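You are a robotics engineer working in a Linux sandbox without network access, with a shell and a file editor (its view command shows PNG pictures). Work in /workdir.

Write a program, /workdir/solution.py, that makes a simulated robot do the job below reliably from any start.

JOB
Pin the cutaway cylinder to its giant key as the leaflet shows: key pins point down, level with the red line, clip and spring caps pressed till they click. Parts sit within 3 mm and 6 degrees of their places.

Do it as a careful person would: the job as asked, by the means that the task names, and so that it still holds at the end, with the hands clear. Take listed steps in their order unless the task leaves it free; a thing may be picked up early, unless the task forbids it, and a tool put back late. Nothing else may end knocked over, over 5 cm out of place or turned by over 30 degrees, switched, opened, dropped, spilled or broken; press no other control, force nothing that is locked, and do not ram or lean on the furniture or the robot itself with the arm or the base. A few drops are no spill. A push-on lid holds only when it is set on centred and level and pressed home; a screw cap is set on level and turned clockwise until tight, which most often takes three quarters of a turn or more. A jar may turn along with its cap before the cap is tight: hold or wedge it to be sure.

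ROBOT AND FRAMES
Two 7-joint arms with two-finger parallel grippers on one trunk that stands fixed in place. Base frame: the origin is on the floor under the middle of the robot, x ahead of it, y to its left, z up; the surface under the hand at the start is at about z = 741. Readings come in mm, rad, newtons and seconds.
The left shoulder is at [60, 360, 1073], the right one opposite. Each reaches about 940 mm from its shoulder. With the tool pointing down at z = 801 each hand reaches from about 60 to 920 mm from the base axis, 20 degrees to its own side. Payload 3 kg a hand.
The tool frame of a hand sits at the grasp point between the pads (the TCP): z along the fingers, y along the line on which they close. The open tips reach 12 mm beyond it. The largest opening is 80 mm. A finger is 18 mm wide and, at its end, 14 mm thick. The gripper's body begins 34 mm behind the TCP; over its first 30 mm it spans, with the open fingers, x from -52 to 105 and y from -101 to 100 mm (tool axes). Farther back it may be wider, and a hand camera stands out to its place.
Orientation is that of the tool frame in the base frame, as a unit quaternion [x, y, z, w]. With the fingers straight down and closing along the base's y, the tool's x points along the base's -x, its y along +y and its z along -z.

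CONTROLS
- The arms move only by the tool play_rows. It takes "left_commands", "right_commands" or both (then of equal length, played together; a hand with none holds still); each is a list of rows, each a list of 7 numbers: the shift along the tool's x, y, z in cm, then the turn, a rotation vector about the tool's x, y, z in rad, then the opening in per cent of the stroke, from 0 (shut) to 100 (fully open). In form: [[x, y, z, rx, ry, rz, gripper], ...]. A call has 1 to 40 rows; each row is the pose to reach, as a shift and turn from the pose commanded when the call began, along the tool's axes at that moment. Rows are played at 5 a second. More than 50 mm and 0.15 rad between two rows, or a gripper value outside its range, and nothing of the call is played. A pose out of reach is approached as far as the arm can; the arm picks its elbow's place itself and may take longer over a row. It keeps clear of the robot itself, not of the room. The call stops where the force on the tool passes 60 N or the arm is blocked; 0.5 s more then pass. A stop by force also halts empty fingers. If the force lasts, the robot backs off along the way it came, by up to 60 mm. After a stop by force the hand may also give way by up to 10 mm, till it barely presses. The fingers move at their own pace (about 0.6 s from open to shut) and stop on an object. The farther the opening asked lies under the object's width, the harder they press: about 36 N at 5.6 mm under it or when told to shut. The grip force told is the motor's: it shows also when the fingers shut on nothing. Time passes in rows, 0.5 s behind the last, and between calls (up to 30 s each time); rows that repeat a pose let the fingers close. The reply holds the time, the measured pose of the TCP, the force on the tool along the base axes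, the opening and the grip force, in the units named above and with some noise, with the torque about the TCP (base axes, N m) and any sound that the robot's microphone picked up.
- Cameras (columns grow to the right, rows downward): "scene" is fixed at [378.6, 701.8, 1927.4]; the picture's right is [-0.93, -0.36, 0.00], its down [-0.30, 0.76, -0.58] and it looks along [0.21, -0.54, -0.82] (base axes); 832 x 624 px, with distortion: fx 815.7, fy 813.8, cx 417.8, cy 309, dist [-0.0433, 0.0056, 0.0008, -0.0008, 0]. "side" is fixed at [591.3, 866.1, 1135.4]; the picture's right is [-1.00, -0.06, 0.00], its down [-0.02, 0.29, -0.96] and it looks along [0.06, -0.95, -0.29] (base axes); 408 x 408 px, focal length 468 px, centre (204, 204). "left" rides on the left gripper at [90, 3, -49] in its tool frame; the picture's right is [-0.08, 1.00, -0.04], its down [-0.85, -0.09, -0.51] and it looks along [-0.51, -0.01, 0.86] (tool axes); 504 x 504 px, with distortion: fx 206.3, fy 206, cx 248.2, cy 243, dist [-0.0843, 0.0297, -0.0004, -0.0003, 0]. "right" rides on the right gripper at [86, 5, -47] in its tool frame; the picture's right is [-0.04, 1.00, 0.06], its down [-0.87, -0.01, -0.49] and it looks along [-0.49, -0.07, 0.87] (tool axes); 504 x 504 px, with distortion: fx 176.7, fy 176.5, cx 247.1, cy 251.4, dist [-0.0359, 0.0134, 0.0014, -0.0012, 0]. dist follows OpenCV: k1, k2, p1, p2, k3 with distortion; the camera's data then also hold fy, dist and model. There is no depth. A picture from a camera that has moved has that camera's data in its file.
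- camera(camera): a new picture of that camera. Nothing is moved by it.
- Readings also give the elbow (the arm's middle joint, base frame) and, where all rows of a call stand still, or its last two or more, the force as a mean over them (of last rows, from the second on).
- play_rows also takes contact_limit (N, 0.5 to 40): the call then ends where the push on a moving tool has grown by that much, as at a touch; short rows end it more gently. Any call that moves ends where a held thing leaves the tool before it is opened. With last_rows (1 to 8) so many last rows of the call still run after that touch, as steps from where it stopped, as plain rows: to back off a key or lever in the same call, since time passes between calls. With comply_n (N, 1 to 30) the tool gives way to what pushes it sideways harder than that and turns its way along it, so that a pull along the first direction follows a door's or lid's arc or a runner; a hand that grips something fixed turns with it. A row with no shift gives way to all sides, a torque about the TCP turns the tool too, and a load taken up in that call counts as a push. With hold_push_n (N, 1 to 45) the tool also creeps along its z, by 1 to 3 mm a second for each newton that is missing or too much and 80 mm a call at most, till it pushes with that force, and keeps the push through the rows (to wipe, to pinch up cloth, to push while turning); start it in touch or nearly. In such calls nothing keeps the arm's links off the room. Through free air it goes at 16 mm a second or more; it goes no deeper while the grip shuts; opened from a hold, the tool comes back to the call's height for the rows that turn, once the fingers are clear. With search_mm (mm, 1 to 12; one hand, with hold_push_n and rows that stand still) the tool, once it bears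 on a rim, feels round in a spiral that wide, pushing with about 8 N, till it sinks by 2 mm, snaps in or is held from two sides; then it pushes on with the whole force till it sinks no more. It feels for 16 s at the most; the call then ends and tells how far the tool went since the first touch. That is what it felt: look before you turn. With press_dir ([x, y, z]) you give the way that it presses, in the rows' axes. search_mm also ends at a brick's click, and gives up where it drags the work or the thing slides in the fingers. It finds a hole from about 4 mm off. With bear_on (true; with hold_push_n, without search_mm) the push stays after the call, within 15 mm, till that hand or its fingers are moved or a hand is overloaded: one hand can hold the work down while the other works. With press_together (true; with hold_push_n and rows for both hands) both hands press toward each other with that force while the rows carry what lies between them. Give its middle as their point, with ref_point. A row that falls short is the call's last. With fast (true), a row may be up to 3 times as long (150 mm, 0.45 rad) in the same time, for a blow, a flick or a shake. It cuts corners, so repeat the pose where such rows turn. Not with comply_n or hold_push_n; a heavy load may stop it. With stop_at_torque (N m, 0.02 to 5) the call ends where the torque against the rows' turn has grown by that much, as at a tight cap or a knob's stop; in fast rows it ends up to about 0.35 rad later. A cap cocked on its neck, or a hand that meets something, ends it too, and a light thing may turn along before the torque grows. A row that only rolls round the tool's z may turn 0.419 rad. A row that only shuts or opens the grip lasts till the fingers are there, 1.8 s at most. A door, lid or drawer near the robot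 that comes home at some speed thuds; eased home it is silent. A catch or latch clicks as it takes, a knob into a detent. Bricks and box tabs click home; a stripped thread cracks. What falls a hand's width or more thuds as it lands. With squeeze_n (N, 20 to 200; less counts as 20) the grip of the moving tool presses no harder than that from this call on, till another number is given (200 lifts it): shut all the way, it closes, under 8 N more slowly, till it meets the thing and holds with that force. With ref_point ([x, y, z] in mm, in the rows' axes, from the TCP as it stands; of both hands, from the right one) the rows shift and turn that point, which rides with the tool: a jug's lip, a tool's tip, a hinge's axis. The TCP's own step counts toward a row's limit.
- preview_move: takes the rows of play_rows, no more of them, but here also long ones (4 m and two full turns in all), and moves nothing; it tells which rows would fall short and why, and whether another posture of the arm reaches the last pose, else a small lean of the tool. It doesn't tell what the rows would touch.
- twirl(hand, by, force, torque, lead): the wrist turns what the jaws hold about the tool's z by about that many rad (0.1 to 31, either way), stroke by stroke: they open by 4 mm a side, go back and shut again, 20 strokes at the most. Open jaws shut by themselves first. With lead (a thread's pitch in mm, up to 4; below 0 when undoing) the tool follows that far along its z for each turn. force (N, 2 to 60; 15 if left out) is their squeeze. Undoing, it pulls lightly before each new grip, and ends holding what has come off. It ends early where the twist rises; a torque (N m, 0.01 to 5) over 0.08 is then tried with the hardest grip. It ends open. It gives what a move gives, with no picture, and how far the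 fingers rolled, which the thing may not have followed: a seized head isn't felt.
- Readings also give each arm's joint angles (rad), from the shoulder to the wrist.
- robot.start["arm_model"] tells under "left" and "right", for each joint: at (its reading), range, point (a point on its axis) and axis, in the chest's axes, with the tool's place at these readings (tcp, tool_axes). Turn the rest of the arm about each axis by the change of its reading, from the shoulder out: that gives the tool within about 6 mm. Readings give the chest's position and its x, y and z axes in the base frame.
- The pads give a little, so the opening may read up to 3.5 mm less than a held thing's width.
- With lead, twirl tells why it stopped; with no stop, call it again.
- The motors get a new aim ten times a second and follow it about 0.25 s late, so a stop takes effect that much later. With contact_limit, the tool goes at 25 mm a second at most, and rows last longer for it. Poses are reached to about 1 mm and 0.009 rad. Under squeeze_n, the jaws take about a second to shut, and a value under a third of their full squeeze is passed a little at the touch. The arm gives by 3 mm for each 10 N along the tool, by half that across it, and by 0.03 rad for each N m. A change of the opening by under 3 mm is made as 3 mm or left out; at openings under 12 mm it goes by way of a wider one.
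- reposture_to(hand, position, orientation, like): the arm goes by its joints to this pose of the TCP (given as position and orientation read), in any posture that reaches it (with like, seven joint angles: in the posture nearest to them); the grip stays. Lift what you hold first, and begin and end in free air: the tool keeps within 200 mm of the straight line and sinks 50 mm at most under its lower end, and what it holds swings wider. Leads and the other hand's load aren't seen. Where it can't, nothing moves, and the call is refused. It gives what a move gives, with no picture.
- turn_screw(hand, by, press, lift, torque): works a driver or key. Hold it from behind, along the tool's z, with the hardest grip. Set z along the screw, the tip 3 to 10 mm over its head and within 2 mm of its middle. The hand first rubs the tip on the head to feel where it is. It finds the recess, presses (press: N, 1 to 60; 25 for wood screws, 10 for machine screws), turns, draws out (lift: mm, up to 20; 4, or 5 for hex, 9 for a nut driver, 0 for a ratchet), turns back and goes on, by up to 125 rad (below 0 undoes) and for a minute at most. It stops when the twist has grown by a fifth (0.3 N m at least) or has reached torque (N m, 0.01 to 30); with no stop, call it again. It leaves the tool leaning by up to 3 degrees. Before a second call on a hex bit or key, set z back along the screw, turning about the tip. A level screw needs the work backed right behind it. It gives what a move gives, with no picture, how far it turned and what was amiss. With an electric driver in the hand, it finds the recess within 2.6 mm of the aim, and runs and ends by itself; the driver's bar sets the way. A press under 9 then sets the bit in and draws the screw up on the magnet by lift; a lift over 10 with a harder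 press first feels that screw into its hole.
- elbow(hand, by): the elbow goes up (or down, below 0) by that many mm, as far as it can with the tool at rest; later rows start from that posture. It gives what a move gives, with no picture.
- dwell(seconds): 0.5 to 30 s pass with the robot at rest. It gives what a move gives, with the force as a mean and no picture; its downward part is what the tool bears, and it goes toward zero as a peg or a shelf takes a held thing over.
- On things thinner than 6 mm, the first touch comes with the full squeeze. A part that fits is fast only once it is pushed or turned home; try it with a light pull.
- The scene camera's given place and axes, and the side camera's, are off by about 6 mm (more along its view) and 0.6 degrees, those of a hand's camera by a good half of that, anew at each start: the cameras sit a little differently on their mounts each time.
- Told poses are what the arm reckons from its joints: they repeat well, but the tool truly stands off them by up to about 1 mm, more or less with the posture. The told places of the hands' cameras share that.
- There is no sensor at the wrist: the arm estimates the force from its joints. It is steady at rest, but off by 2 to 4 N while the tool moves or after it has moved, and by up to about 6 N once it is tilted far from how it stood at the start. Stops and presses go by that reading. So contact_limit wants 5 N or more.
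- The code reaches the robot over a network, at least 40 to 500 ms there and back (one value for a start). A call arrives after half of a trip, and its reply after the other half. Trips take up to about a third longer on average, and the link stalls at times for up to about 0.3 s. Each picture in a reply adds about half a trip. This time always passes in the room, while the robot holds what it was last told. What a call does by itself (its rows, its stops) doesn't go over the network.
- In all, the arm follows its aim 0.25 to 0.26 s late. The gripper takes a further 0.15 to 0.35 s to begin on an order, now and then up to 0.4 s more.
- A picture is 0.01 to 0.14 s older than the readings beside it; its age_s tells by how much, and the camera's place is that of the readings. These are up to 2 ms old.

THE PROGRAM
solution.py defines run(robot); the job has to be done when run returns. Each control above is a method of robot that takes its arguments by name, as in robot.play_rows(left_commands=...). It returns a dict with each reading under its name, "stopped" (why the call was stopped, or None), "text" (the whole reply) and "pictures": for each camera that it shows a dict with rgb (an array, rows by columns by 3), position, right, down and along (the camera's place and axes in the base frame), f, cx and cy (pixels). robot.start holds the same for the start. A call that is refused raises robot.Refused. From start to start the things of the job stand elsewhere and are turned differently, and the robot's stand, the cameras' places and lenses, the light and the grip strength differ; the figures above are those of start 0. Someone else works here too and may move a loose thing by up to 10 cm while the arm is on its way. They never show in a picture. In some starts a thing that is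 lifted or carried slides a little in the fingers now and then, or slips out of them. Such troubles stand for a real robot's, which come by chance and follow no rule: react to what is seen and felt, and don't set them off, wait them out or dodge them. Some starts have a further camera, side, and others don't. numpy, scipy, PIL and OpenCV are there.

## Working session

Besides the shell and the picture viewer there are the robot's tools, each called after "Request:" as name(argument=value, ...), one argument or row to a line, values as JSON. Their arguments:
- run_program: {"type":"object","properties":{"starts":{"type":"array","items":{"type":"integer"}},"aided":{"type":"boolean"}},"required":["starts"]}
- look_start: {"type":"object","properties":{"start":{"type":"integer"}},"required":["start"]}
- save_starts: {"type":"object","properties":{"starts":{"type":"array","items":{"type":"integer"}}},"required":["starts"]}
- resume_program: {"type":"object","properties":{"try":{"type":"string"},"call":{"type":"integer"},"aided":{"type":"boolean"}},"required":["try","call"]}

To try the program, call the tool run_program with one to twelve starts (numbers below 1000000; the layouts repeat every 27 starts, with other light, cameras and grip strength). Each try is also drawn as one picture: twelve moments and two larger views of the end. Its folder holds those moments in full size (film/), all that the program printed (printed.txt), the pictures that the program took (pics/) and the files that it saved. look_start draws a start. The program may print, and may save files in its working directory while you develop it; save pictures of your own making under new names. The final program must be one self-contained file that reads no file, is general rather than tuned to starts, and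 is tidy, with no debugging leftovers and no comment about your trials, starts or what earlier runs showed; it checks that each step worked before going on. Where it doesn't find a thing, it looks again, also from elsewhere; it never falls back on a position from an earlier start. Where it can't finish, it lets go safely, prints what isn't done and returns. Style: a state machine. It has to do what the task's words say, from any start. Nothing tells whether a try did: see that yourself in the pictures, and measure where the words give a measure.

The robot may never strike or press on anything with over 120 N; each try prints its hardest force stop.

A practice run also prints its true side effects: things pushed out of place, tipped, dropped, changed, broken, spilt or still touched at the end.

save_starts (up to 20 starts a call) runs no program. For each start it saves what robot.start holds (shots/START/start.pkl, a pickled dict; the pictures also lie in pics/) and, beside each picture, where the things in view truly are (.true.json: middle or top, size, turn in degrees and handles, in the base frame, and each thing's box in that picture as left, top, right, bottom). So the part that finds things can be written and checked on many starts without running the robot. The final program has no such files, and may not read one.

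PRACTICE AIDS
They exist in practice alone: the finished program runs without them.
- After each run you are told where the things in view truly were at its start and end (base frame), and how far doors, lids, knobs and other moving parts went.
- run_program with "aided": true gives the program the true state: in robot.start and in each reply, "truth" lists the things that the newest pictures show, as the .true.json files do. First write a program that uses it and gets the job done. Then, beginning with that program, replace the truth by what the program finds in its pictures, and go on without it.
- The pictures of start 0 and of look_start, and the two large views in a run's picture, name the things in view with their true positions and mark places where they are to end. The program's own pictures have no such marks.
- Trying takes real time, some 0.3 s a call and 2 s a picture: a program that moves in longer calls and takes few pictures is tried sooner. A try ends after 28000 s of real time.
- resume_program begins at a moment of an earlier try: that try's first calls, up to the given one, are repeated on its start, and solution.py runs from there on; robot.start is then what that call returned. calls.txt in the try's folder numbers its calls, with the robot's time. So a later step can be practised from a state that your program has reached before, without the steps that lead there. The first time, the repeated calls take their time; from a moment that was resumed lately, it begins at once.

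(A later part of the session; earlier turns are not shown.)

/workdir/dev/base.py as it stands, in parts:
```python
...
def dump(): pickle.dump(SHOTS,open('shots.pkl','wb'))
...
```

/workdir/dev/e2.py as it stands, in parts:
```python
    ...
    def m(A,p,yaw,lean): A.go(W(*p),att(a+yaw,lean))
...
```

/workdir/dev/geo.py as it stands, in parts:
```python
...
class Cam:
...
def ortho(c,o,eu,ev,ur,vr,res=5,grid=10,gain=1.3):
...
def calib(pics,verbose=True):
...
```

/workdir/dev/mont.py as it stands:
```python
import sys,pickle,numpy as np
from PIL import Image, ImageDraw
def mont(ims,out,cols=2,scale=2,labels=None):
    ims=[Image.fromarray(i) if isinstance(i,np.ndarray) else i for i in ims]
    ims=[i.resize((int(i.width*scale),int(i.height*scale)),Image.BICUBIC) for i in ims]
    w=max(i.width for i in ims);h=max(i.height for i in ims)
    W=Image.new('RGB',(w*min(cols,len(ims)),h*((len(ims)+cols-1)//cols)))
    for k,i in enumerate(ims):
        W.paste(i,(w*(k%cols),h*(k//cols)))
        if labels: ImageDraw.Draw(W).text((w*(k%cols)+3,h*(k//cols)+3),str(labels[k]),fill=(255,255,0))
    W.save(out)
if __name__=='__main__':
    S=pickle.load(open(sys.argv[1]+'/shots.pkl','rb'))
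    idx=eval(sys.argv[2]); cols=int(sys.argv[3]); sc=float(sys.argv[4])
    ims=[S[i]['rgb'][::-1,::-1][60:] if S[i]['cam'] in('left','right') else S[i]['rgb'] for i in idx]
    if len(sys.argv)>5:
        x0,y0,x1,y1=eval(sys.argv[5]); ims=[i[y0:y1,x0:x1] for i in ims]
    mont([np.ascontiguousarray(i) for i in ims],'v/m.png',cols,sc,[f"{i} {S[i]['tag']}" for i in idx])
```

Request:
run_program(
  starts=[12,4],
  aided=true,
)

```text
start 12: the program ran to its end; ended at 75 s after 62 calls; force stops 0; side effects: none; picture: runs/005_start12/film.png
truly, at the start (base frame, mm): giant key middle [660.0, -326.0, 774.0], turned -96.0 degrees; red key pin middle [818.0, 222.0, 755.0], turned -96.0 degrees; driver pin middle [822.0, 266.0, 754.0], turned -96.0 degrees; green key pin middle [721.0, 99.0, 761.0], turned -96.0 degrees; driver pin middle [806.0, 91.0, 754.0], turned -96.0 degrees; blue key pin middle [738.0, 274.0, 757.0], turned -96.0 degrees; driver pin middle [814.0, 179.0, 754.0], turned -96.0 degrees; purple key pin middle [729.0, 187.0, 763.0], turned -96.0 degrees; driver pin middle [734.0, 230.0, 754.0], turned -96.0 degrees; yellow key pin middle [810.0, 135.0, 759.0], turned -96.0 degrees; driver pin middle [725.0, 143.0, 754.0], turned -96.0 degrees; spring cap middle [832.0, -257.0, 759.0], turned -96.0 degrees; spring cap middle [828.0, -301.0, 759.0], turned -96.0 degrees; spring cap middle [824.0, -345.0, 759.0], turned -96.0 degrees; spring cap middle [820.0, -389.0, 759.0], turned -96.0 degrees; spring cap middle [815.0, -432.0, 759.0], turned -96.0 degrees
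truly, at the end (base frame, mm): giant key middle [660.0, -326.0, 774.0], turned -96.0 degrees; red key pin middle [818.0, 222.0, 755.0], turned -96.0 degrees; driver pin middle [822.0, 266.0, 754.0], turned -96.0 degrees; green key pin middle [721.0, 99.0, 761.0], turned -96.0 degrees; driver pin middle [806.0, 91.0, 754.0], turned -96.0 degrees; blue key pin middle [738.0, 274.0, 757.0], turned -96.0 degrees; driver pin middle [814.0, 179.0, 754.0], turned -96.0 degrees; purple key pin middle [729.0, 187.0, 763.0], turned -96.0 degrees; driver pin middle [734.0, 230.0, 754.0], turned -96.0 degrees; yellow key pin middle [810.0, 135.0, 759.0], turned -96.0 degrees; driver pin middle [725.0, 143.0, 754.0], turned -96.0 degrees; spring cap middle [832.0, -257.0, 759.0], turned -96.0 degrees; spring cap middle [828.0, -301.0, 759.0], turned -96.0 degrees; spring cap middle [824.0, -345.0, 759.0], turned -96.0 degrees; spring cap middle [820.0, -389.0, 759.0], turned -96.0 degrees; spring cap middle [815.0, -432.0, 759.0], turned -96.0 degrees
 31.6 p [844.  175.3 878. ] err [-31.42  32.62  40.  ] rerr [-0.0057 -0.0906 -0.0008] f [-0.1  0.5  0.1] tq [-0.05, -0.02, 0.07] w 80.0 0.1 
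 left t 33.6 p [679.8 221.3 838.7] err [-29.23  32.63  25.7 ] rerr [-0.0087 -0.0816 -0.0032] f [-0.4 -2.2  0.4] tq [0.05, -0.08, 0.26] w 80.0 0.1 
 left t 35.7 p [727.3 216.3 867.6] err [-31.5   32.37  29.6 ] rerr [-0.0061 -0.0858  0.0009] f [ 0.3 -0.3 -0.2] tq [-0.13, -0.07, -0.02] w 80.0 0.0 
 right t 39.7 p [ 669.1 -329.4  857.1] err [-0.57  0.53 -0.9 ] rerr [ 0.0022  0.001  -0.001 ] f [-0.1  0.5 -0.2] tq [-0.04, 0.13, -0.03] w 80.0 0.1 
 right t 43.6 p [ 614.7 -324.3  807.3] err [-0.22  0.42 -0.7 ] rerr [-0.0025  0.0016  0.0025] f [0.2 0.7 0. ] tq [-0.02, 0.09, -0.01] w 80.0 0.1 
 right t 44.9 p [ 619.5 -274.7  807.9] err [-0.16  0.24 -0.1 ] rerr [-0.0017  0.0034  0.0006] f [1.1 0.2 0.3] tq [-0.07, 0.15, -0.17] w 80.0 0.1 
 right t 48.1 p [ 803.7 -342.4  821.9] err [-0.36  0.34 -1.1 ] rerr [-0.0002  0.0009  0.0026] f [ 0.3  0.5 -0.5] tq [-0.13, 0.11, -0.11] w 80.0 0.0 
 right t 49.6 p [ 823.6 -344.5  837.5] err [-0.37  0.13 -0.5 ] rerr [-0.0031  0.005  -0.0023] f [0.8 1.1 0.5] tq [-0.04, 0.26, -0.27] w 80.0 0.0 
 right t 53.2 p [ 752.4 -196.8  847.7] err [-0.23  0.4  -0.3 ] rerr [-0.0025  0.0006  0.0038] f [-1.2  1.  -1.2] tq [-0.08, -0.09, -0.31] w 80.0 0.1 
 right t 55.1 p [ 733.8 -180.8  827.5] err [-0.34 -0.42 -0.5 ] rerr [-0.0045  0.0025 -0.0023] f [-0.1  2.5 -1.9] tq [0.21, -0.02, -0.16] w 80.0 0.0 
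 right t 57.3 p [ 754.9 -167.3  902.9] err [-0.58  0.04 -0.1 ] rerr [ 0.     -0.      0.0004] f [ 1.4  1.3 -1.4] tq [-0.06, 0.23, -0.2] w 80.0 0.1 
 right t 59.2 p [771.3 -98.4 902.8] err [-0.77  0.2  -0.2 ] rerr [-0.0044  0.0007 -0.0001] f [-0.3  1.2 -0.6] tq [-0.09, -0.04, -0.23] w 80.0 0.1 
 right t 61.6 p [793.9 -70.9 902.6] err [-0.92 -0.26 -0.4 ] rerr [ 0.0018  0.0008 -0.0012] f [-0.9  0.6 -0.7] tq [-0.09, 0.01, -0.37] w 80.0 0.0 
 right t 63.6 p [765.5 -58.  902.5] err [-0.41 -0.16 -0.5 ] rerr [-0.0004 -0.0029  0.0024] f [-0.1  0.4  0.5] tq [0.03, 0.01, -0.22] w 80.0 0.1 
 right t 65.9 p [704.5 -61.8 863.1] err [-0.73  0.3   0.1 ] rerr [ 0.0009 -0.0016 -0.0013] f [ 0.1  0.3 -0.8] tq [-0.04, 0.03, -0.02] w 80.0 0.1 
 right t 69.3 p [ 899.7 -231.4  957. ] err [-0.36 -0.06 -1.  ] rerr [-0.0023  0.0052 -0.0035] f [-0.2  1.   0.3] tq [-0.01, -0.02, -0.06] w 80.0 0.0 
 right t 71.8 p [914.2 -82.4 957.8] err [-0.08 -0.38 -0.2 ] rerr [-0.0032  0.0026 -0.0017] f [-0.8  0.6  2. ] tq [-0.09, 0.09, -0.08] w 80.0 0.1

start 4: the program ran to its end; ended at 74 s after 62 calls; force stops 0; side effects: none; picture: runs/005_start4/film.png
truly, at the start (base frame, mm): giant key middle [689.0, -214.0, 775.0], turned -86.0 degrees; red key pin middle [860.0, -291.0, 757.0], turned -86.0 degrees; driver pin middle [760.0, 266.0, 755.0], turned -86.0 degrees; green key pin middle [763.0, 223.0, 763.0], turned -86.0 degrees; driver pin middle [754.0, 351.0, 755.0], turned -86.0 degrees; blue key pin middle [666.0, 388.0, 759.0], turned -86.0 degrees; driver pin middle [757.0, 308.0, 755.0], turned -86.0 degrees; purple key pin middle [854.0, -206.0, 765.0], turned -86.0 degrees; driver pin middle [675.0, 260.0, 755.0], turned -86.0 degrees; yellow key pin middle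 [669.0, 345.0, 761.0], turned -86.0 degrees; driver pin middle [848.0, -121.0, 755.0], turned -86.0 degrees; spring cap middle [672.0, 302.0, 761.0], turned -86.0 degrees; spring cap middle [851.0, -164.0, 761.0], turned -86.0 degrees; spring cap middle [678.0, 217.0, 761.0], turned -86.0 degrees; spring cap middle [857.0, -249.0, 761.0], turned -86.0 degrees; spring cap middle [751.0, 394.0, 761.0], turned -86.0 degrees
truly, at the end (base frame, mm): giant key middle [689.0, -214.0, 775.0], turned -86.0 degrees; red key pin middle [860.0, -291.0, 757.0], turned -86.0 degrees; driver pin middle [760.0, 266.0, 755.0], turned -86.0 degrees; green key pin middle [763.0, 223.0, 763.0], turned -86.0 degrees; driver pin middle [754.0, 351.0, 755.0], turned -86.0 degrees; blue key pin middle [666.0, 388.0, 759.0], turned -86.0 degrees; driver pin middle [757.0, 308.0, 755.0], turned -86.0 degrees; purple key pin middle [854.0, -206.0, 765.0], turned -86.0 degrees; driver pin middle [675.0, 260.0, 755.0], turned -86.0 degrees; yellow key pin middle [669.0, 345.0, 761.0], turned -86.0 degrees; driver pin middle [848.0, -121.0, 755.0], turned -86.0 degrees; spring cap middle [672.0, 302.0, 761.0], turned -86.0 degrees; spring cap middle [851.0, -164.0, 761.0], turned -86.0 degrees; spring cap middle [678.0, 217.0, 761.0], turned -86.0 degrees; spring cap middle [857.0, -249.0, 761.0], turned -86.0 degrees; spring cap middle [751.0, 394.0, 761.0], turned -86.0 degrees
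6, 0.09, 0.13] w 80.0 0.0 
 left t 31.2 p [824.5 283.1 840.4] err [ 0.1  -0.63  0.4 ] rerr [-0.0023 -0.0011  0.0004] f [-0.1  1.3 -0.7] tq [-0.13, 0.14, 0.12] w 80.0 0.0 
 left t 33.4 p [652.2 301.3 814.9] err [-0.51 -0.42 -0.1 ] rerr [-0.004   0.0008 -0.0044] f [-1.1  1.2 -0.7] tq [-0.1, 0.07, 0.11] w 80.0 0.0 
 left t 35.6 p [702.6 304.5 839.9] err [ 0.01 -0.73 -0.1 ] rerr [ 0.002   0.0001 -0.0022] f [-0.8  3.   0.1] tq [-0.35, -0.04, 0.12] w 80.0 0.0 
 right t 40.1 p [ 699.5 -217.1  859.8] err [ 0.31 -0.81 -0.2 ] rerr [ 0.0009  0.0012 -0.0001] f [-0.8  0.  -0.4] tq [0.18, 0.04, -0.06] w 80.0 0.1 
 right t 42.3 p [ 645.  -220.5  810.5] err [ 0.68 -0.35  0.5 ] rerr [ 0.0019 -0.0022  0.0007] f [ 1.1 -0.9 -0.7] tq [0.18, -0.16, -0.02] w 80.0 0.2 
 right t 43.8 p [ 640.9 -170.5  810. ] err [ 0.09 -0.23  0.  ] rerr [-0.0007 -0.0005  0.0019] f [ 1.4 -1.  -1.9] tq [0.33, 0.03, 0.0] w 80.0 0.1 
 right t 47.1 p [ 833.6 -206.9  825.3] err [-0.25 -0.09  0.3 ] rerr [-0.0008  0.0009 -0.0013] f [ 1.5 -1.4 -0.6] tq [0.33, 0.07, 0.02] w 80.0 0.0 
 right t 48.7 p [ 854.3 -205.9  840.3] err [ 0.5  -0.49  0.3 ] rerr [ 0.0008 -0.001   0.0005] f [ 0.5 -0.6 -0.9] tq [0.11, 0.11, -0.11] w 80.0 0.1 
 right t 52.4 p [759.4 -72.1 850.6] err [ 0.21 -0.38  0.6 ] rerr [-0.0016 -0.0035  0.0003] f [0.5 1.8 0.4] tq [-0.18, 0.19, -0.14] w 80.0 0.0 
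 right t 54.4 p [738.6 -58.9 830.4] err [ 0.42 -0.74  0.4 ] rerr [-0.0037  0.0001  0.0008] f [0.6 1.4 2. ] tq [-0.23, 0.17, -0.04] w 80.0 0.0 
 right t 56.6 p [757.3 -42.1 904.9] err [ 0.22 -0.3  -0.1 ] rerr [ 0.0024 -0.0032  0.0006] f [-1.4  0.9  0.5] tq [0.15, -0.1, -0.08] w 80.0 0.1 
 right t 59.0 p [762.4  29.  904.8] err [ 0.26  0.27 -0.2 ] rerr [0.003  0.0034 0.003 ] f [0.4 1.6 0.6] tq [-0.03, 0.03, 0.0] w 80.0 0.0 
 right t 60.1 p [763.1  31.  904.9] err [-16.89 -29.06  -0.1 ] rerr [ 0.0291 -0.0742  0.6318] f [-0.4  1.1  0.1] tq [0.0, -0.03, -0.12] w 80.0 0.0 
 right t 62.3 p [733.4  19.4 902.9] err [-15.96 -48.53  -2.1 ] rerr [ 0.0334 -0.0737  0.6316] f [ 0.1  0.9 -0.2] tq [-0.12, 0.03, -0.26] w 80.0 0.1 
 right t 64.7 p [696.9 -25.7 858.1] err [  6.69 -79.45  -6.9 ] rerr [ 0.0288 -0.0733  0.6337] f [ 0.7  1.4 -0.1] tq [-0.07, 0.3, -0.09] w 80.0 0.0 
 right t 68.4 p [921.  -16.4 966.8] err [10.78 64.74  6.8 ] rerr [ 0.0236 -0.0545  0.6353] f [0.2 0.8 0.9] tq [0.11, 0.12, -0.16] w 80.0 0.0 
 right t 70.7 p [824.6  98.1 967.1] err [-75.09  29.61   7.1 ] rerr [ 0.0215 -0.0584  0.6298] f [ 1.3  0.7 -0.8] tq [0.06, 0.11, 0.06] w 80.0 0.1
```

```bash
cd /workdir && cat > /tmp/a.py <<'E'
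import pickle
for f,idx in(('runs/005_start12',range(0,10)),('runs/005_start4',range(19,25))):
    S=pickle.load(open(f+'/shots.pkl','rb'))
    for i in idx:
        p=S[i];print(i,p['tag'],p['r'][p['cam']+'_position'],p['r'][p['cam']+'_joint angles'],p['r'][p['cam']+'_elbow'])
E
python3 /tmp/a.py; head -10 runs/005_start12/printed.txt | cut -c1-110; sed -n 10,16p runs/005_start12/calls.txt | cut -c1-300; python3 dev/mont.py runs/005_start12 "[5,6,10,15,19,26]" 3 1.3
```

```text
[764.9600755  -67.79004173 738.        ] -5.441754369253858
 left t 3.0 p [757.6 -37.1 937.9] err [-0.25 -0.12 -0.1 ] rerr [-0.0001 -0.002  -0.003 ] f [ 0.5 -1.  -0.5] tq
 left t 4.0 p [758.4 -37.4 936.2] err [-36.42  33.24  33.2 ] rerr [-0.0084 -0.0869 -0.003 ] f [ 0.8 -1.6 -0.5]
 left t 6.3 p [740.7  -5.8 935.9] err [-37.06  33.07  32.9 ] rerr [-0.0022 -0.088   0.002 ] f [ 0.9 -1.3 -0.4]
 left t 9.4 p [727.9 -44.2 934.7] err [-36.11  33.54  31.7 ] rerr [-0.0112 -0.0833  0.0024] f [-0.1  0.6  0.7]
 left t 11.8 p [672.  -29.4 888.7] err [-33.23  32.7   25.7 ] rerr [-0.0099 -0.0835  0.0007] f [ 0.4 -0.8  0.1
 left t 13.3 p [683.   55.5 855.1] err [-30.29  32.98  27.1 ] rerr [-0.0098 -0.0823 -0.0007] f [-0.1 -1.8  0.5
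 left t 16.9 p [790.9  45.4 934.1] err [-36.87  33.79  36.1 ] rerr [-0.0021 -0.086   0.0009] f [-0.2 -0.5  0.1
 left t 20.0 p [738.   65.6 934.4] err [-36.44  33.84  31.4 ] rerr [-0.008  -0.0823  0.0001] f [ 1.  -0.8  0.2
 left t 21.9 p [745.1  94.8 879.8] err [-32.19  33.18  31.8 ] rerr [-0.0079 -0.0864  0.0037] f [ 0.2 -2.6  1.1
10 11.9 s camera
11 13.3 s play_rows
12 13.4 s camera
13 15.3 s play_rows
14 16.9 s play_rows
15 17.0 s camera
16 20.0 s play_rows
Traceback (most recent call last):
  File "/tmp/a.py", line 5, in <module>
    p=S[i];print(i,p['tag'],p['r'][p['cam']+'_position'],p['r'][p['cam']+'_joint angles'],p['r'][p['cam']+'_elbow'])
                            ~~~~~~^^^^^^^^^^^^^^^^^^^^^^
KeyError: 'left_position'
```

View /workdir/v/m.png

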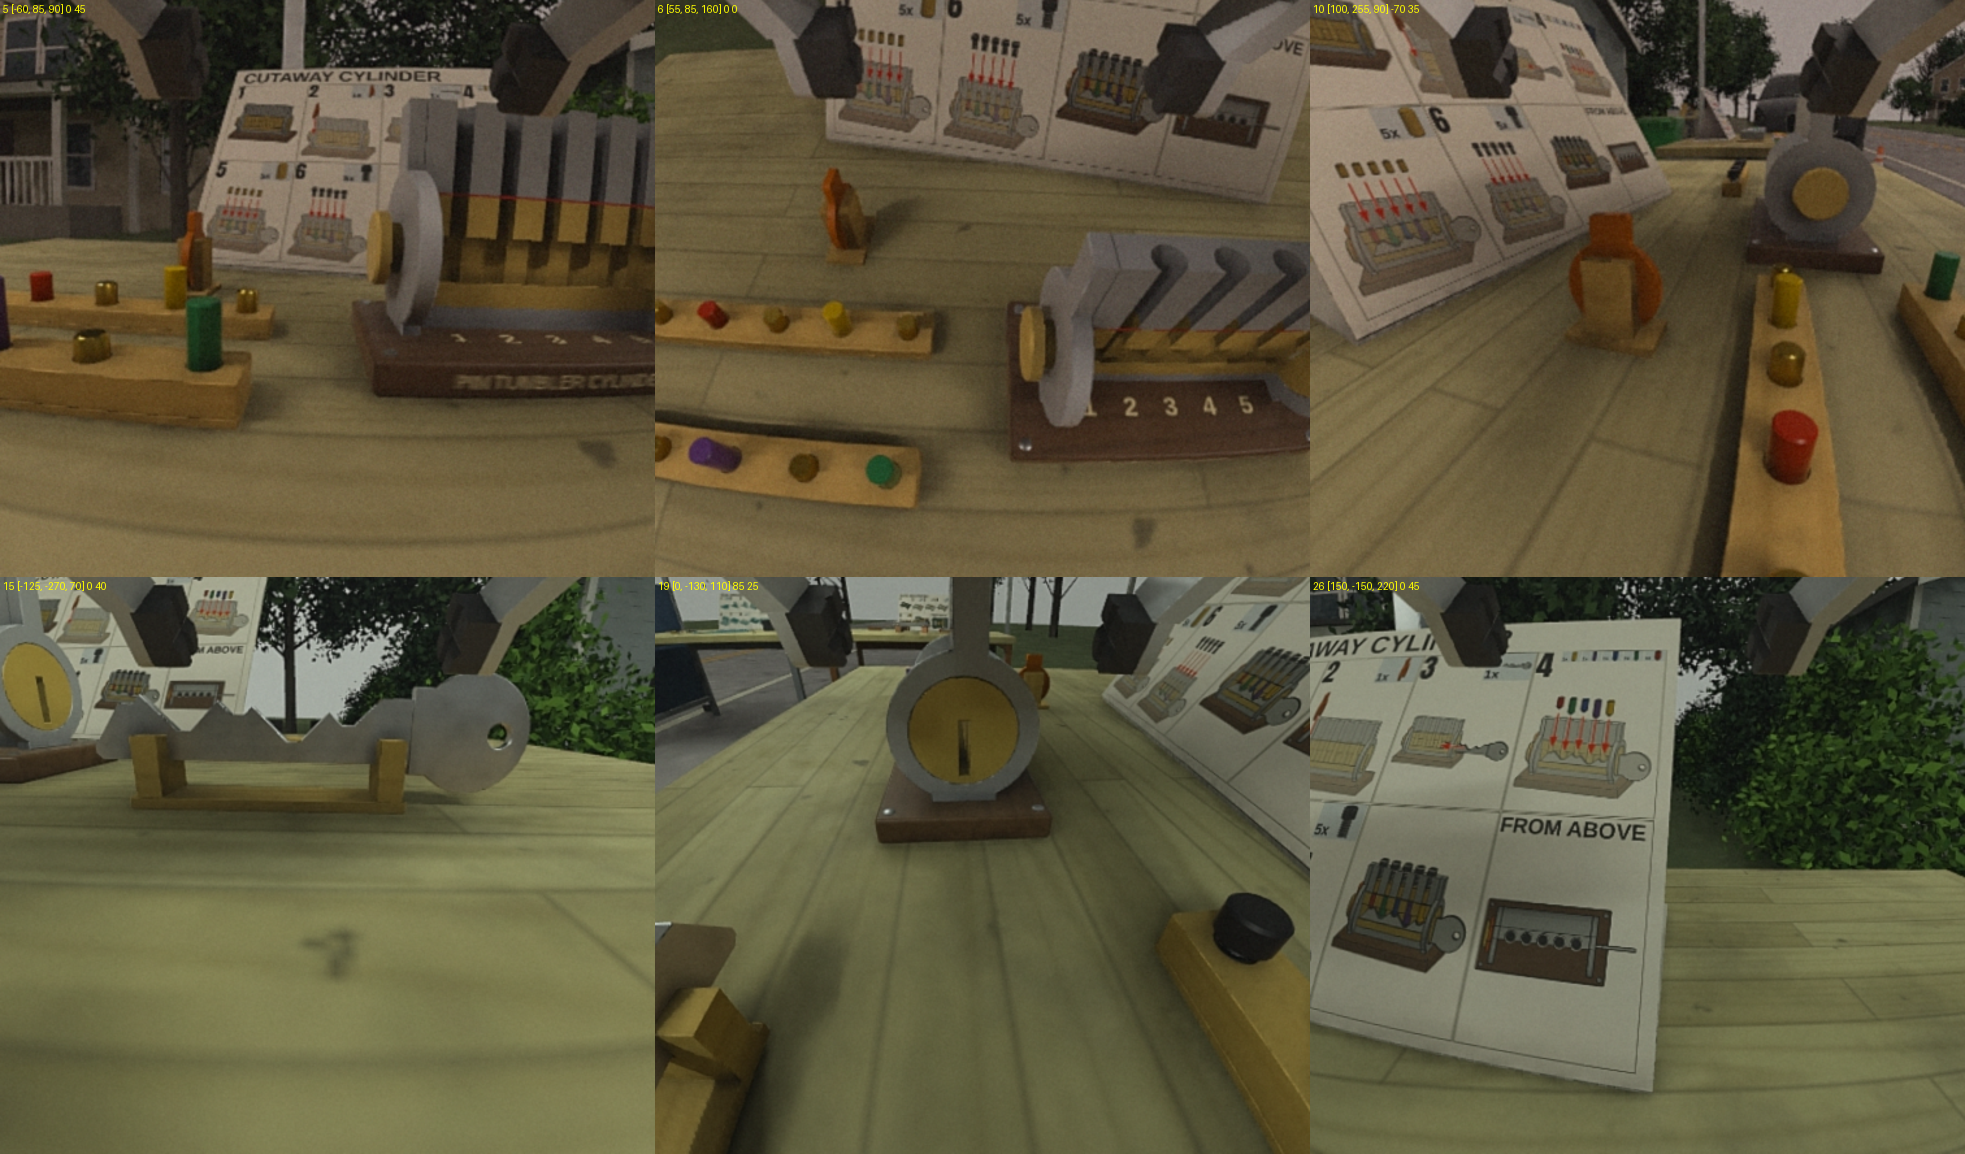

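```bash
cd /workdir && cat > /tmp/a.py <<'E'
import sys; sys.path.insert(0,'dev')
from geo import *
S=pickle.load(open('runs/005_start12/shots.pkl','rb'))
fx={c:calib([p for p in S if p['cam']==c]) for c in('left','right')}
pickle.dump(fx,open('/tmp/fx12.pkl','wb'))
C=[Cam(p,fx.get(p['cam'])) for p in S]
o,a=S[0]['kit'];R=Rot.from_euler('z',a,degrees=True).as_matrix();ex,ey,ez=R.T
ims=[ortho(C[i],o+ez*131,ey,ex,(100,-100),(30,-30),res=5) for i in(0,2,3,21,22,23,24,7)]
mont(ims,'v/m.png',2,1)
E
python3 /tmp/a.py
```

```text
calib 4350 0.686679984975264 0.2526141807268859 [2.85 0.07 3.9 ] [-0.16  0.05  0.29]
calib 2574 0.5425771550847192 0.17426101523744064 [-1.8  -4.88 -0.66] [-0.74  0.41  0.02]
```

View /workdir/v/m.png

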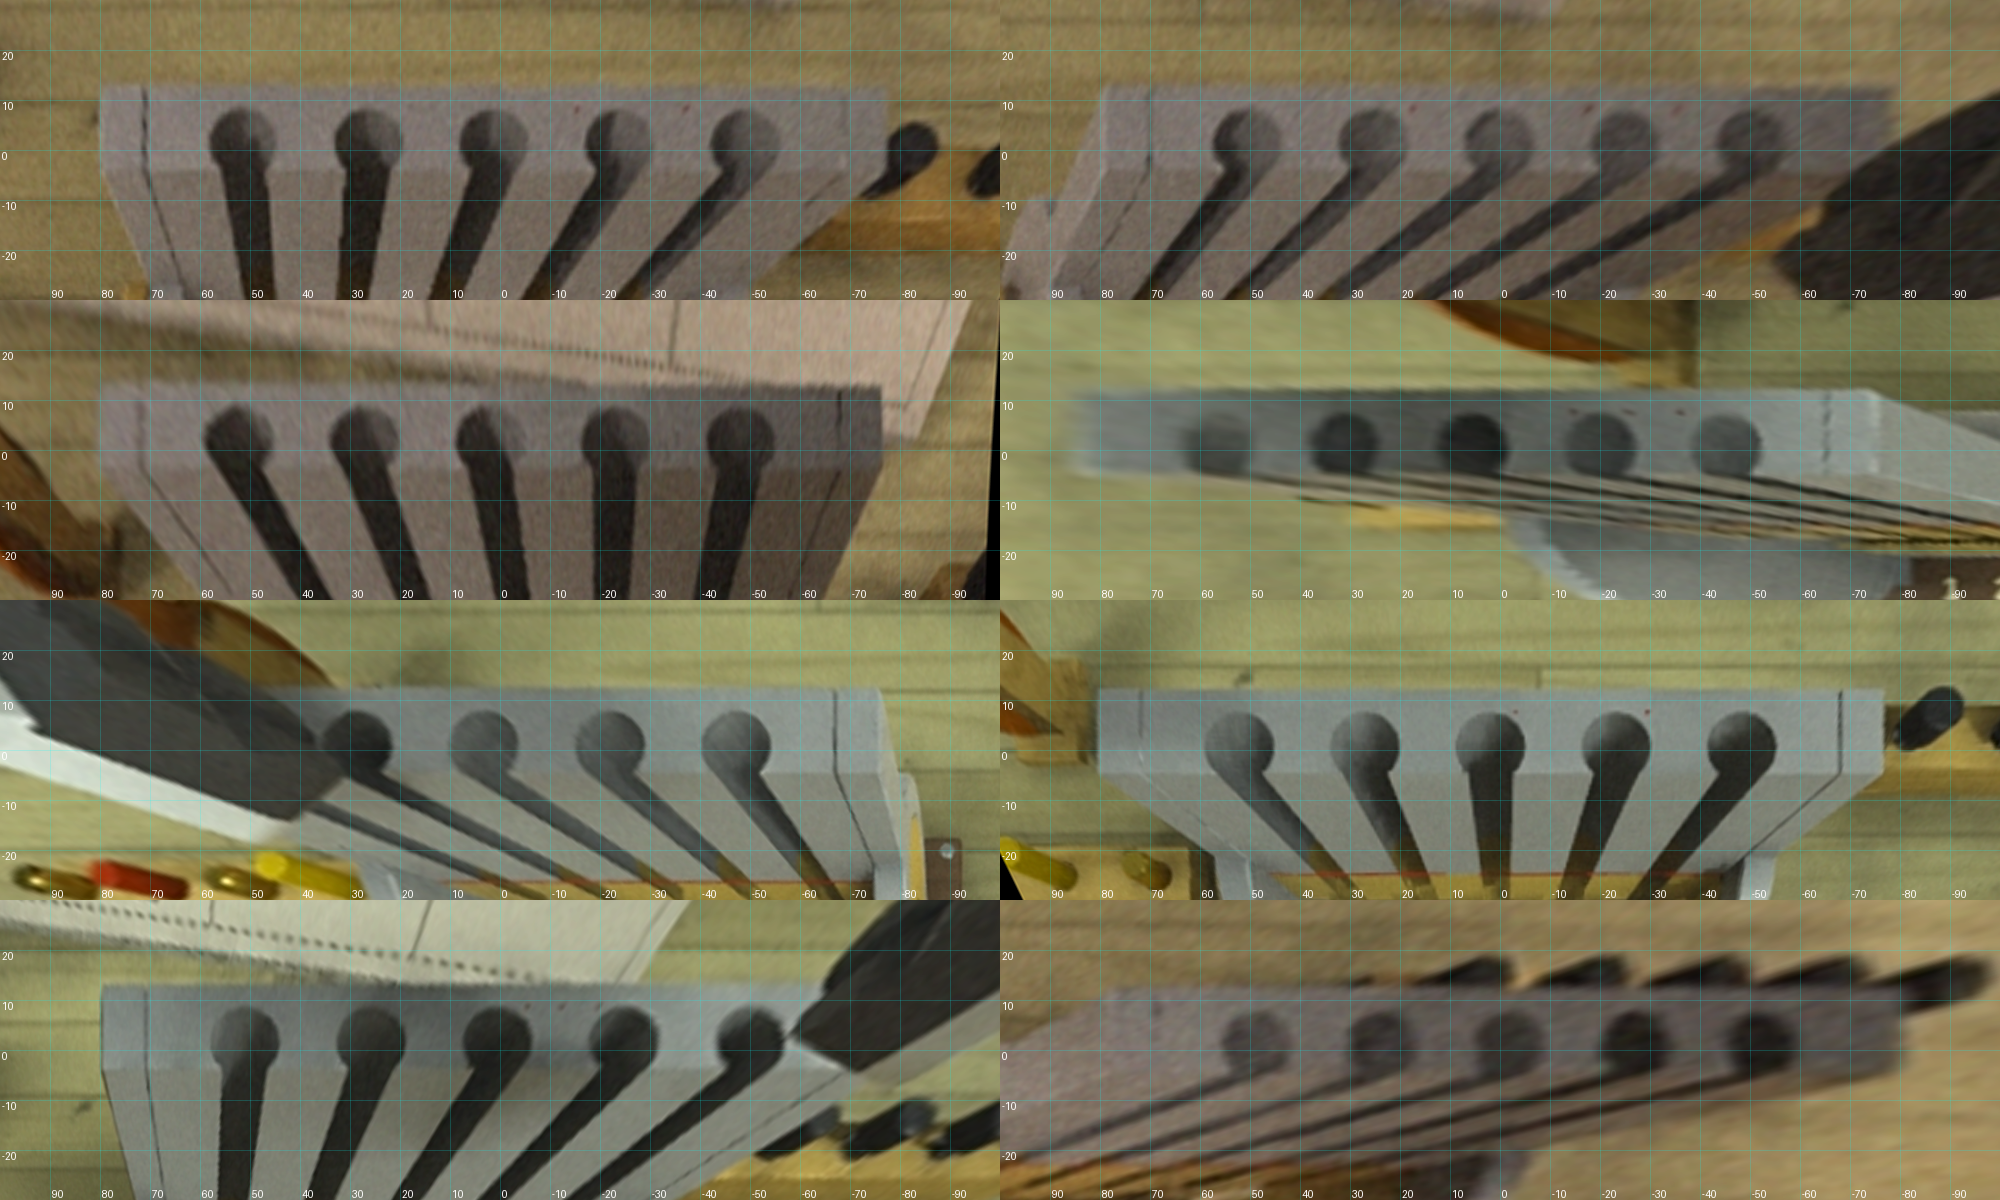

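```bash
cd /workdir && cat > /tmp/h.py <<'E'
import sys; sys.path.insert(0,'dev')
from geo import *
S=pickle.load(open('runs/005_start12/shots.pkl','rb'))
fx=pickle.load(open('/tmp/fx12.pkl','rb'))
C=[Cam(p,fx.get(p['cam'])) for p in S]
o,a=S[0]['kit'];R=Rot.from_euler('z',a,degrees=True).as_matrix();ex,ey,ez=R.T
o=o+ex*1.0+ey*1.6
E
cat /tmp/h.py - > /tmp/a.py <<'E'
ims=[ortho(C[i],o+ex*x,ey,ez,(110,-90),(140,0),res=5) for i,x in((25,-5),(5,0))]
mont(ims,'v/m1.png',2,1)
ims=[ortho(C[i],o+ey*y,ex,ez,(-50,50),(140,0),res=5) for i,y in((19,-78),(20,-78),(8,78),(8,90))]
mont(ims,'v/m2.png',4,1)
mont([Image.open('v/m1.png'),Image.open('v/m2.png')],'v/m.png',1,1)
for i in range(len(C)): print(i,(C[i].C-o)@R,end='; ')
E
python3 /tmp/a.py
```

```text
0 [-101.66   37.15  244.39]; 1 [-100.85   37.03  243.39]; 2 [-98.48 122.04 237.3 ]; 3 [-128.49  -21.06  226.24]; 4 [-194.9    36.46  127.87]; 5 [-186.51  122.02   77.13]; 6 [-79.65 122.02 232.69]; 7 [-66.88 216.22 238.98]; 8 [-36.76 259.28 144.15]; 9 [-93.39 243.33  92.97]; 10 [ 40.46 379.47 112.62]; 11 [-46.12 256.6  142.29]; 12 [-210.83  287.16   77.66]; 13 [-159.08  286.22  166.68]; 14 [-171.07 -271.59  156.64]; 15 [-229.36 -272.24   42.61]; 16 [-229.27 -222.61   43.31]; 17 [ -41.11 -271.85   66.21]; 18 [ -20.51 -271.86  119.35]; 19 [  -9.49 -237.38  110.61]; 20 [ -72.69 -206.69   63.51]; 21 [ -33.61 -191.9   210.61]; 22 [-64.8  -93.25 210.84]; 23 [-63.55  -2.54 218.52]; 24 [-88.    57.17 201.42]; 25 [-166.52   -2.41  107.1 ]; 26 [  48.25 -151.81  184.14]; 27 [ 48.98  -2.27 184.64]; 
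```

View /workdir/v/m.png

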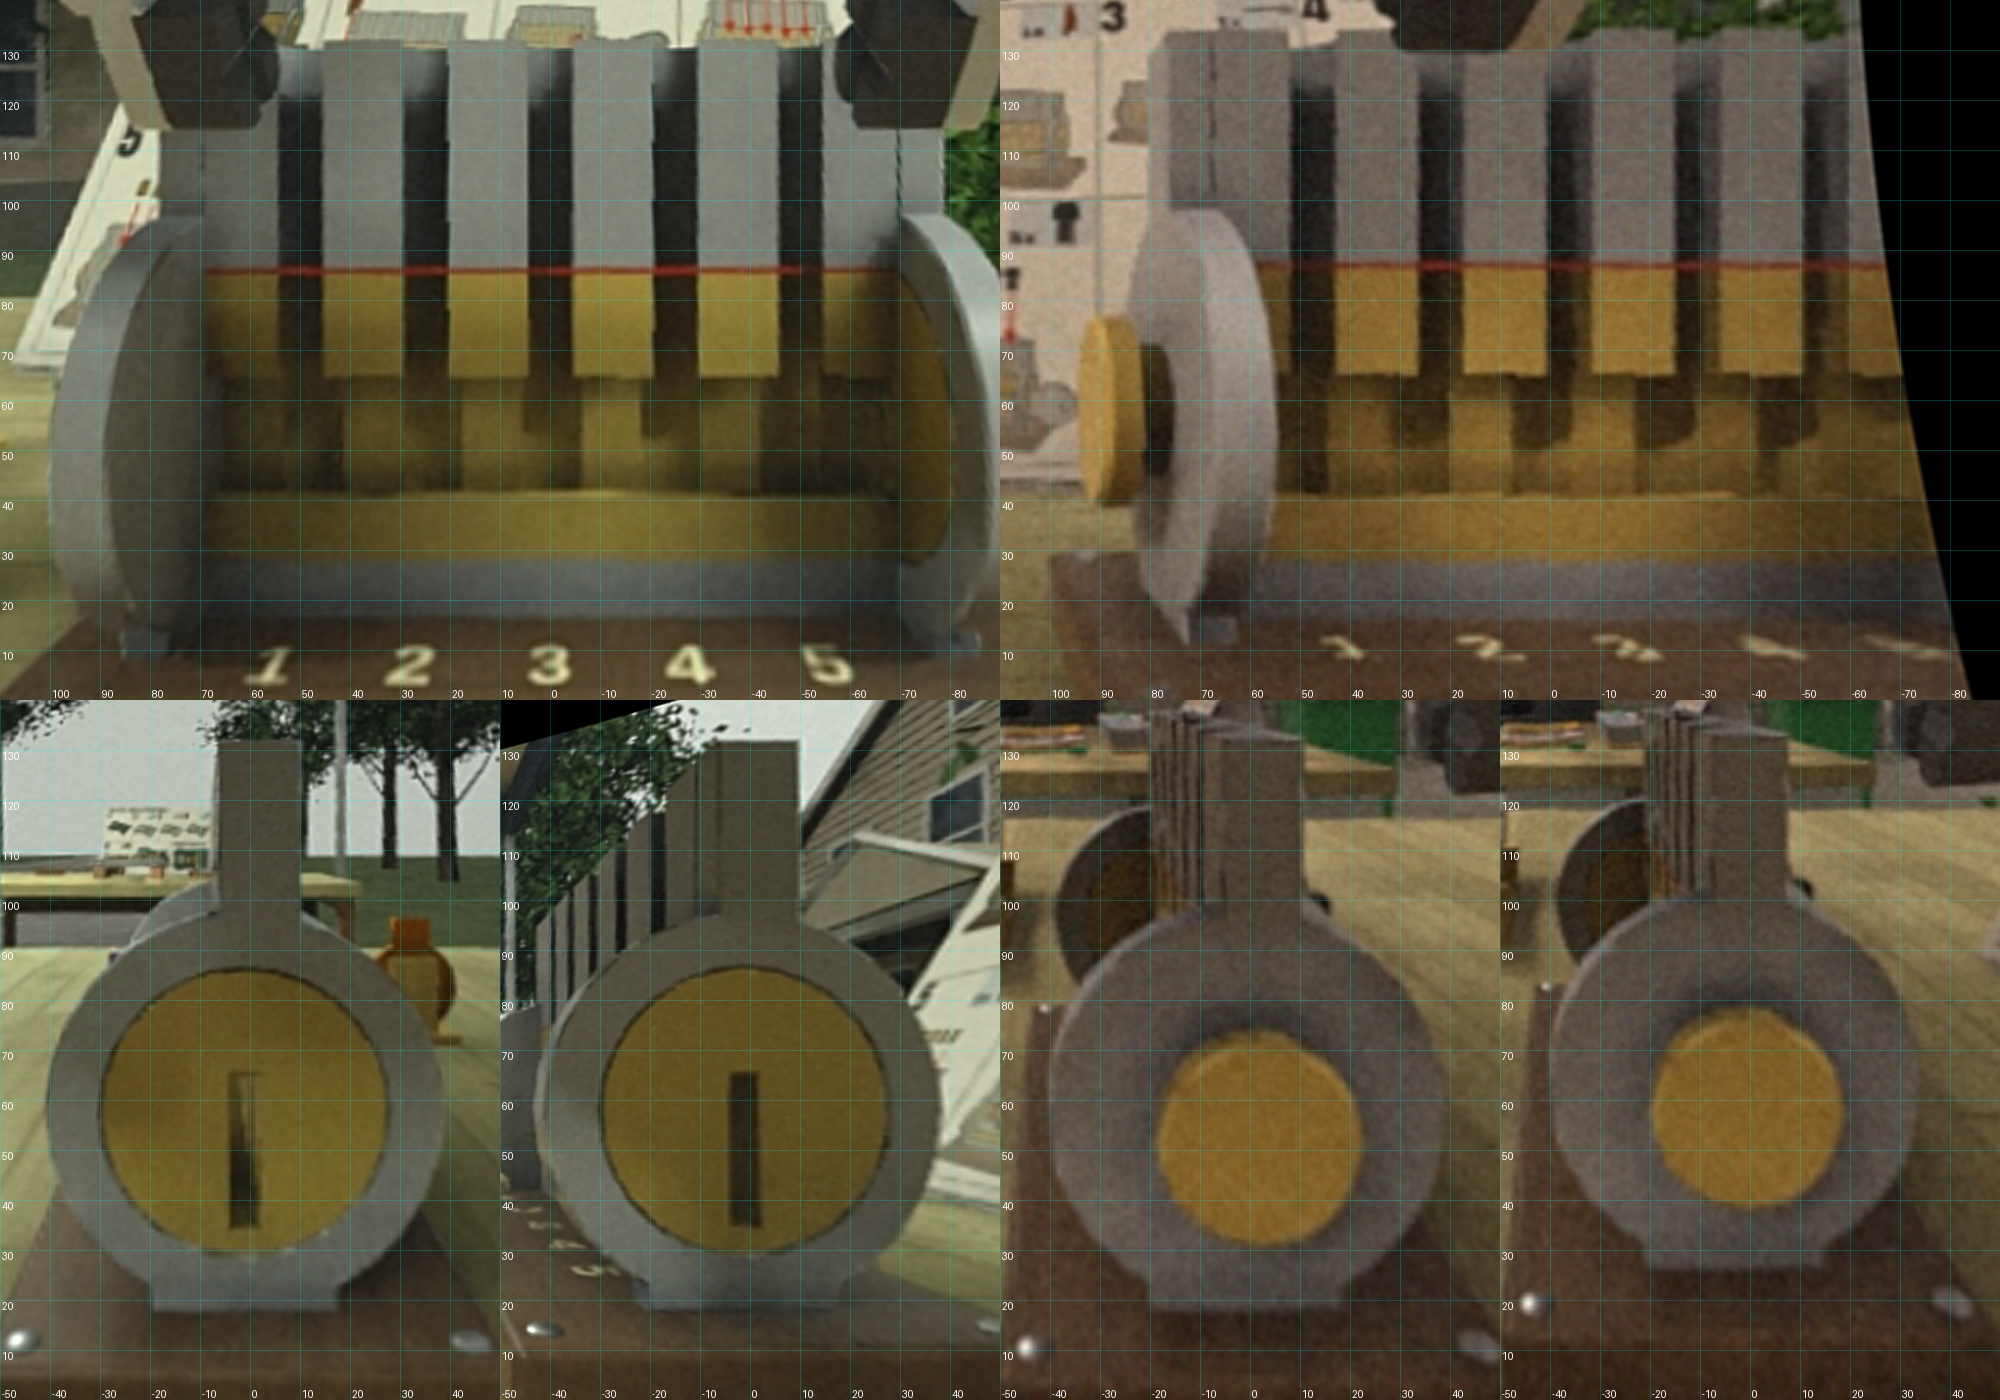

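```bash
cd /workdir && cat /tmp/h.py - > /tmp/a.py <<'E'
ims=[ortho(C[i],o+ex*x,ey,ez,(-160,-380),(80,-10),res=4.5) for i,x in((15,-83.5),(17,84))]
ims+=[ortho(C[i],o+ex*x,ey,ez,(360,140),(70,-20),res=4.5) for i,x in((12,-61),)]
ims+=[ortho(C[i],o+ez*z,ey,ex,(-160,-380),(130,40),res=4.5) for i,z in((18,22),)]
mont(ims,'v/m1.png',2,1)
ims=[ortho(C[i],o+ey*y,ex,ez,(60,160),(85,-10),res=5) for i,y in((10,221),)]
ims+=[ortho(C[i],o+ex*x,ey,ez,(270,170),(85,-10),res=5) for i,x in((11,110),)]
S4=pickle.load(open('runs/005_start4/shots.pkl','rb'))
f4={c:calib([p for p in S4 if p['cam']==c]) for c in('left','right')}
pickle.dump(f4,open('/tmp/fx4.pkl','wb'))
C=[Cam(p,f4.get(p['cam'])) for p in S4]
o,a=S4[0]['kit'];R=Rot.from_euler('z',a,degrees=True).as_matrix();ex,ey,ez=R.T
ims+=[ortho(C[i],o+ey*y,ex,ez,(60,160),(85,-10),res=5) for i,y in((10,221),)]
ims+=[ortho(C[i],o+ex*x,ey,ez,(130,30),(115,20),res=5) for i,x in((5,0),)]
mont(ims,'v/m2.png',4,1)
ims=[ortho(C[i],o+ex*x,ey,ez,(-160,-380),(80,-10),res=4.5) for i,x in((15,-82.5),(17,85))]
mont(ims,'v/m3.png',2,1)
I=[Image.open(f'v/m{i}.png') for i in (1,2,3)]
W=Image.new('RGB',(2000,sum(i.height for i in I)));y=0
for i in I: W.paste(i,(0,y));y+=i.height
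W.save('v/m.png')
E
python3 /tmp/a.py
```

```text
calib 2375 0.5322125137594167 0.20528767390830996 [-1.17  0.69  3.72] [-0.22  0.06 -0.2 ]
calib 4294 0.44018890944930766 0.1919010464845251 [-2.01  0.39  1.09] [-0.15  0.34  0.2 ]
```

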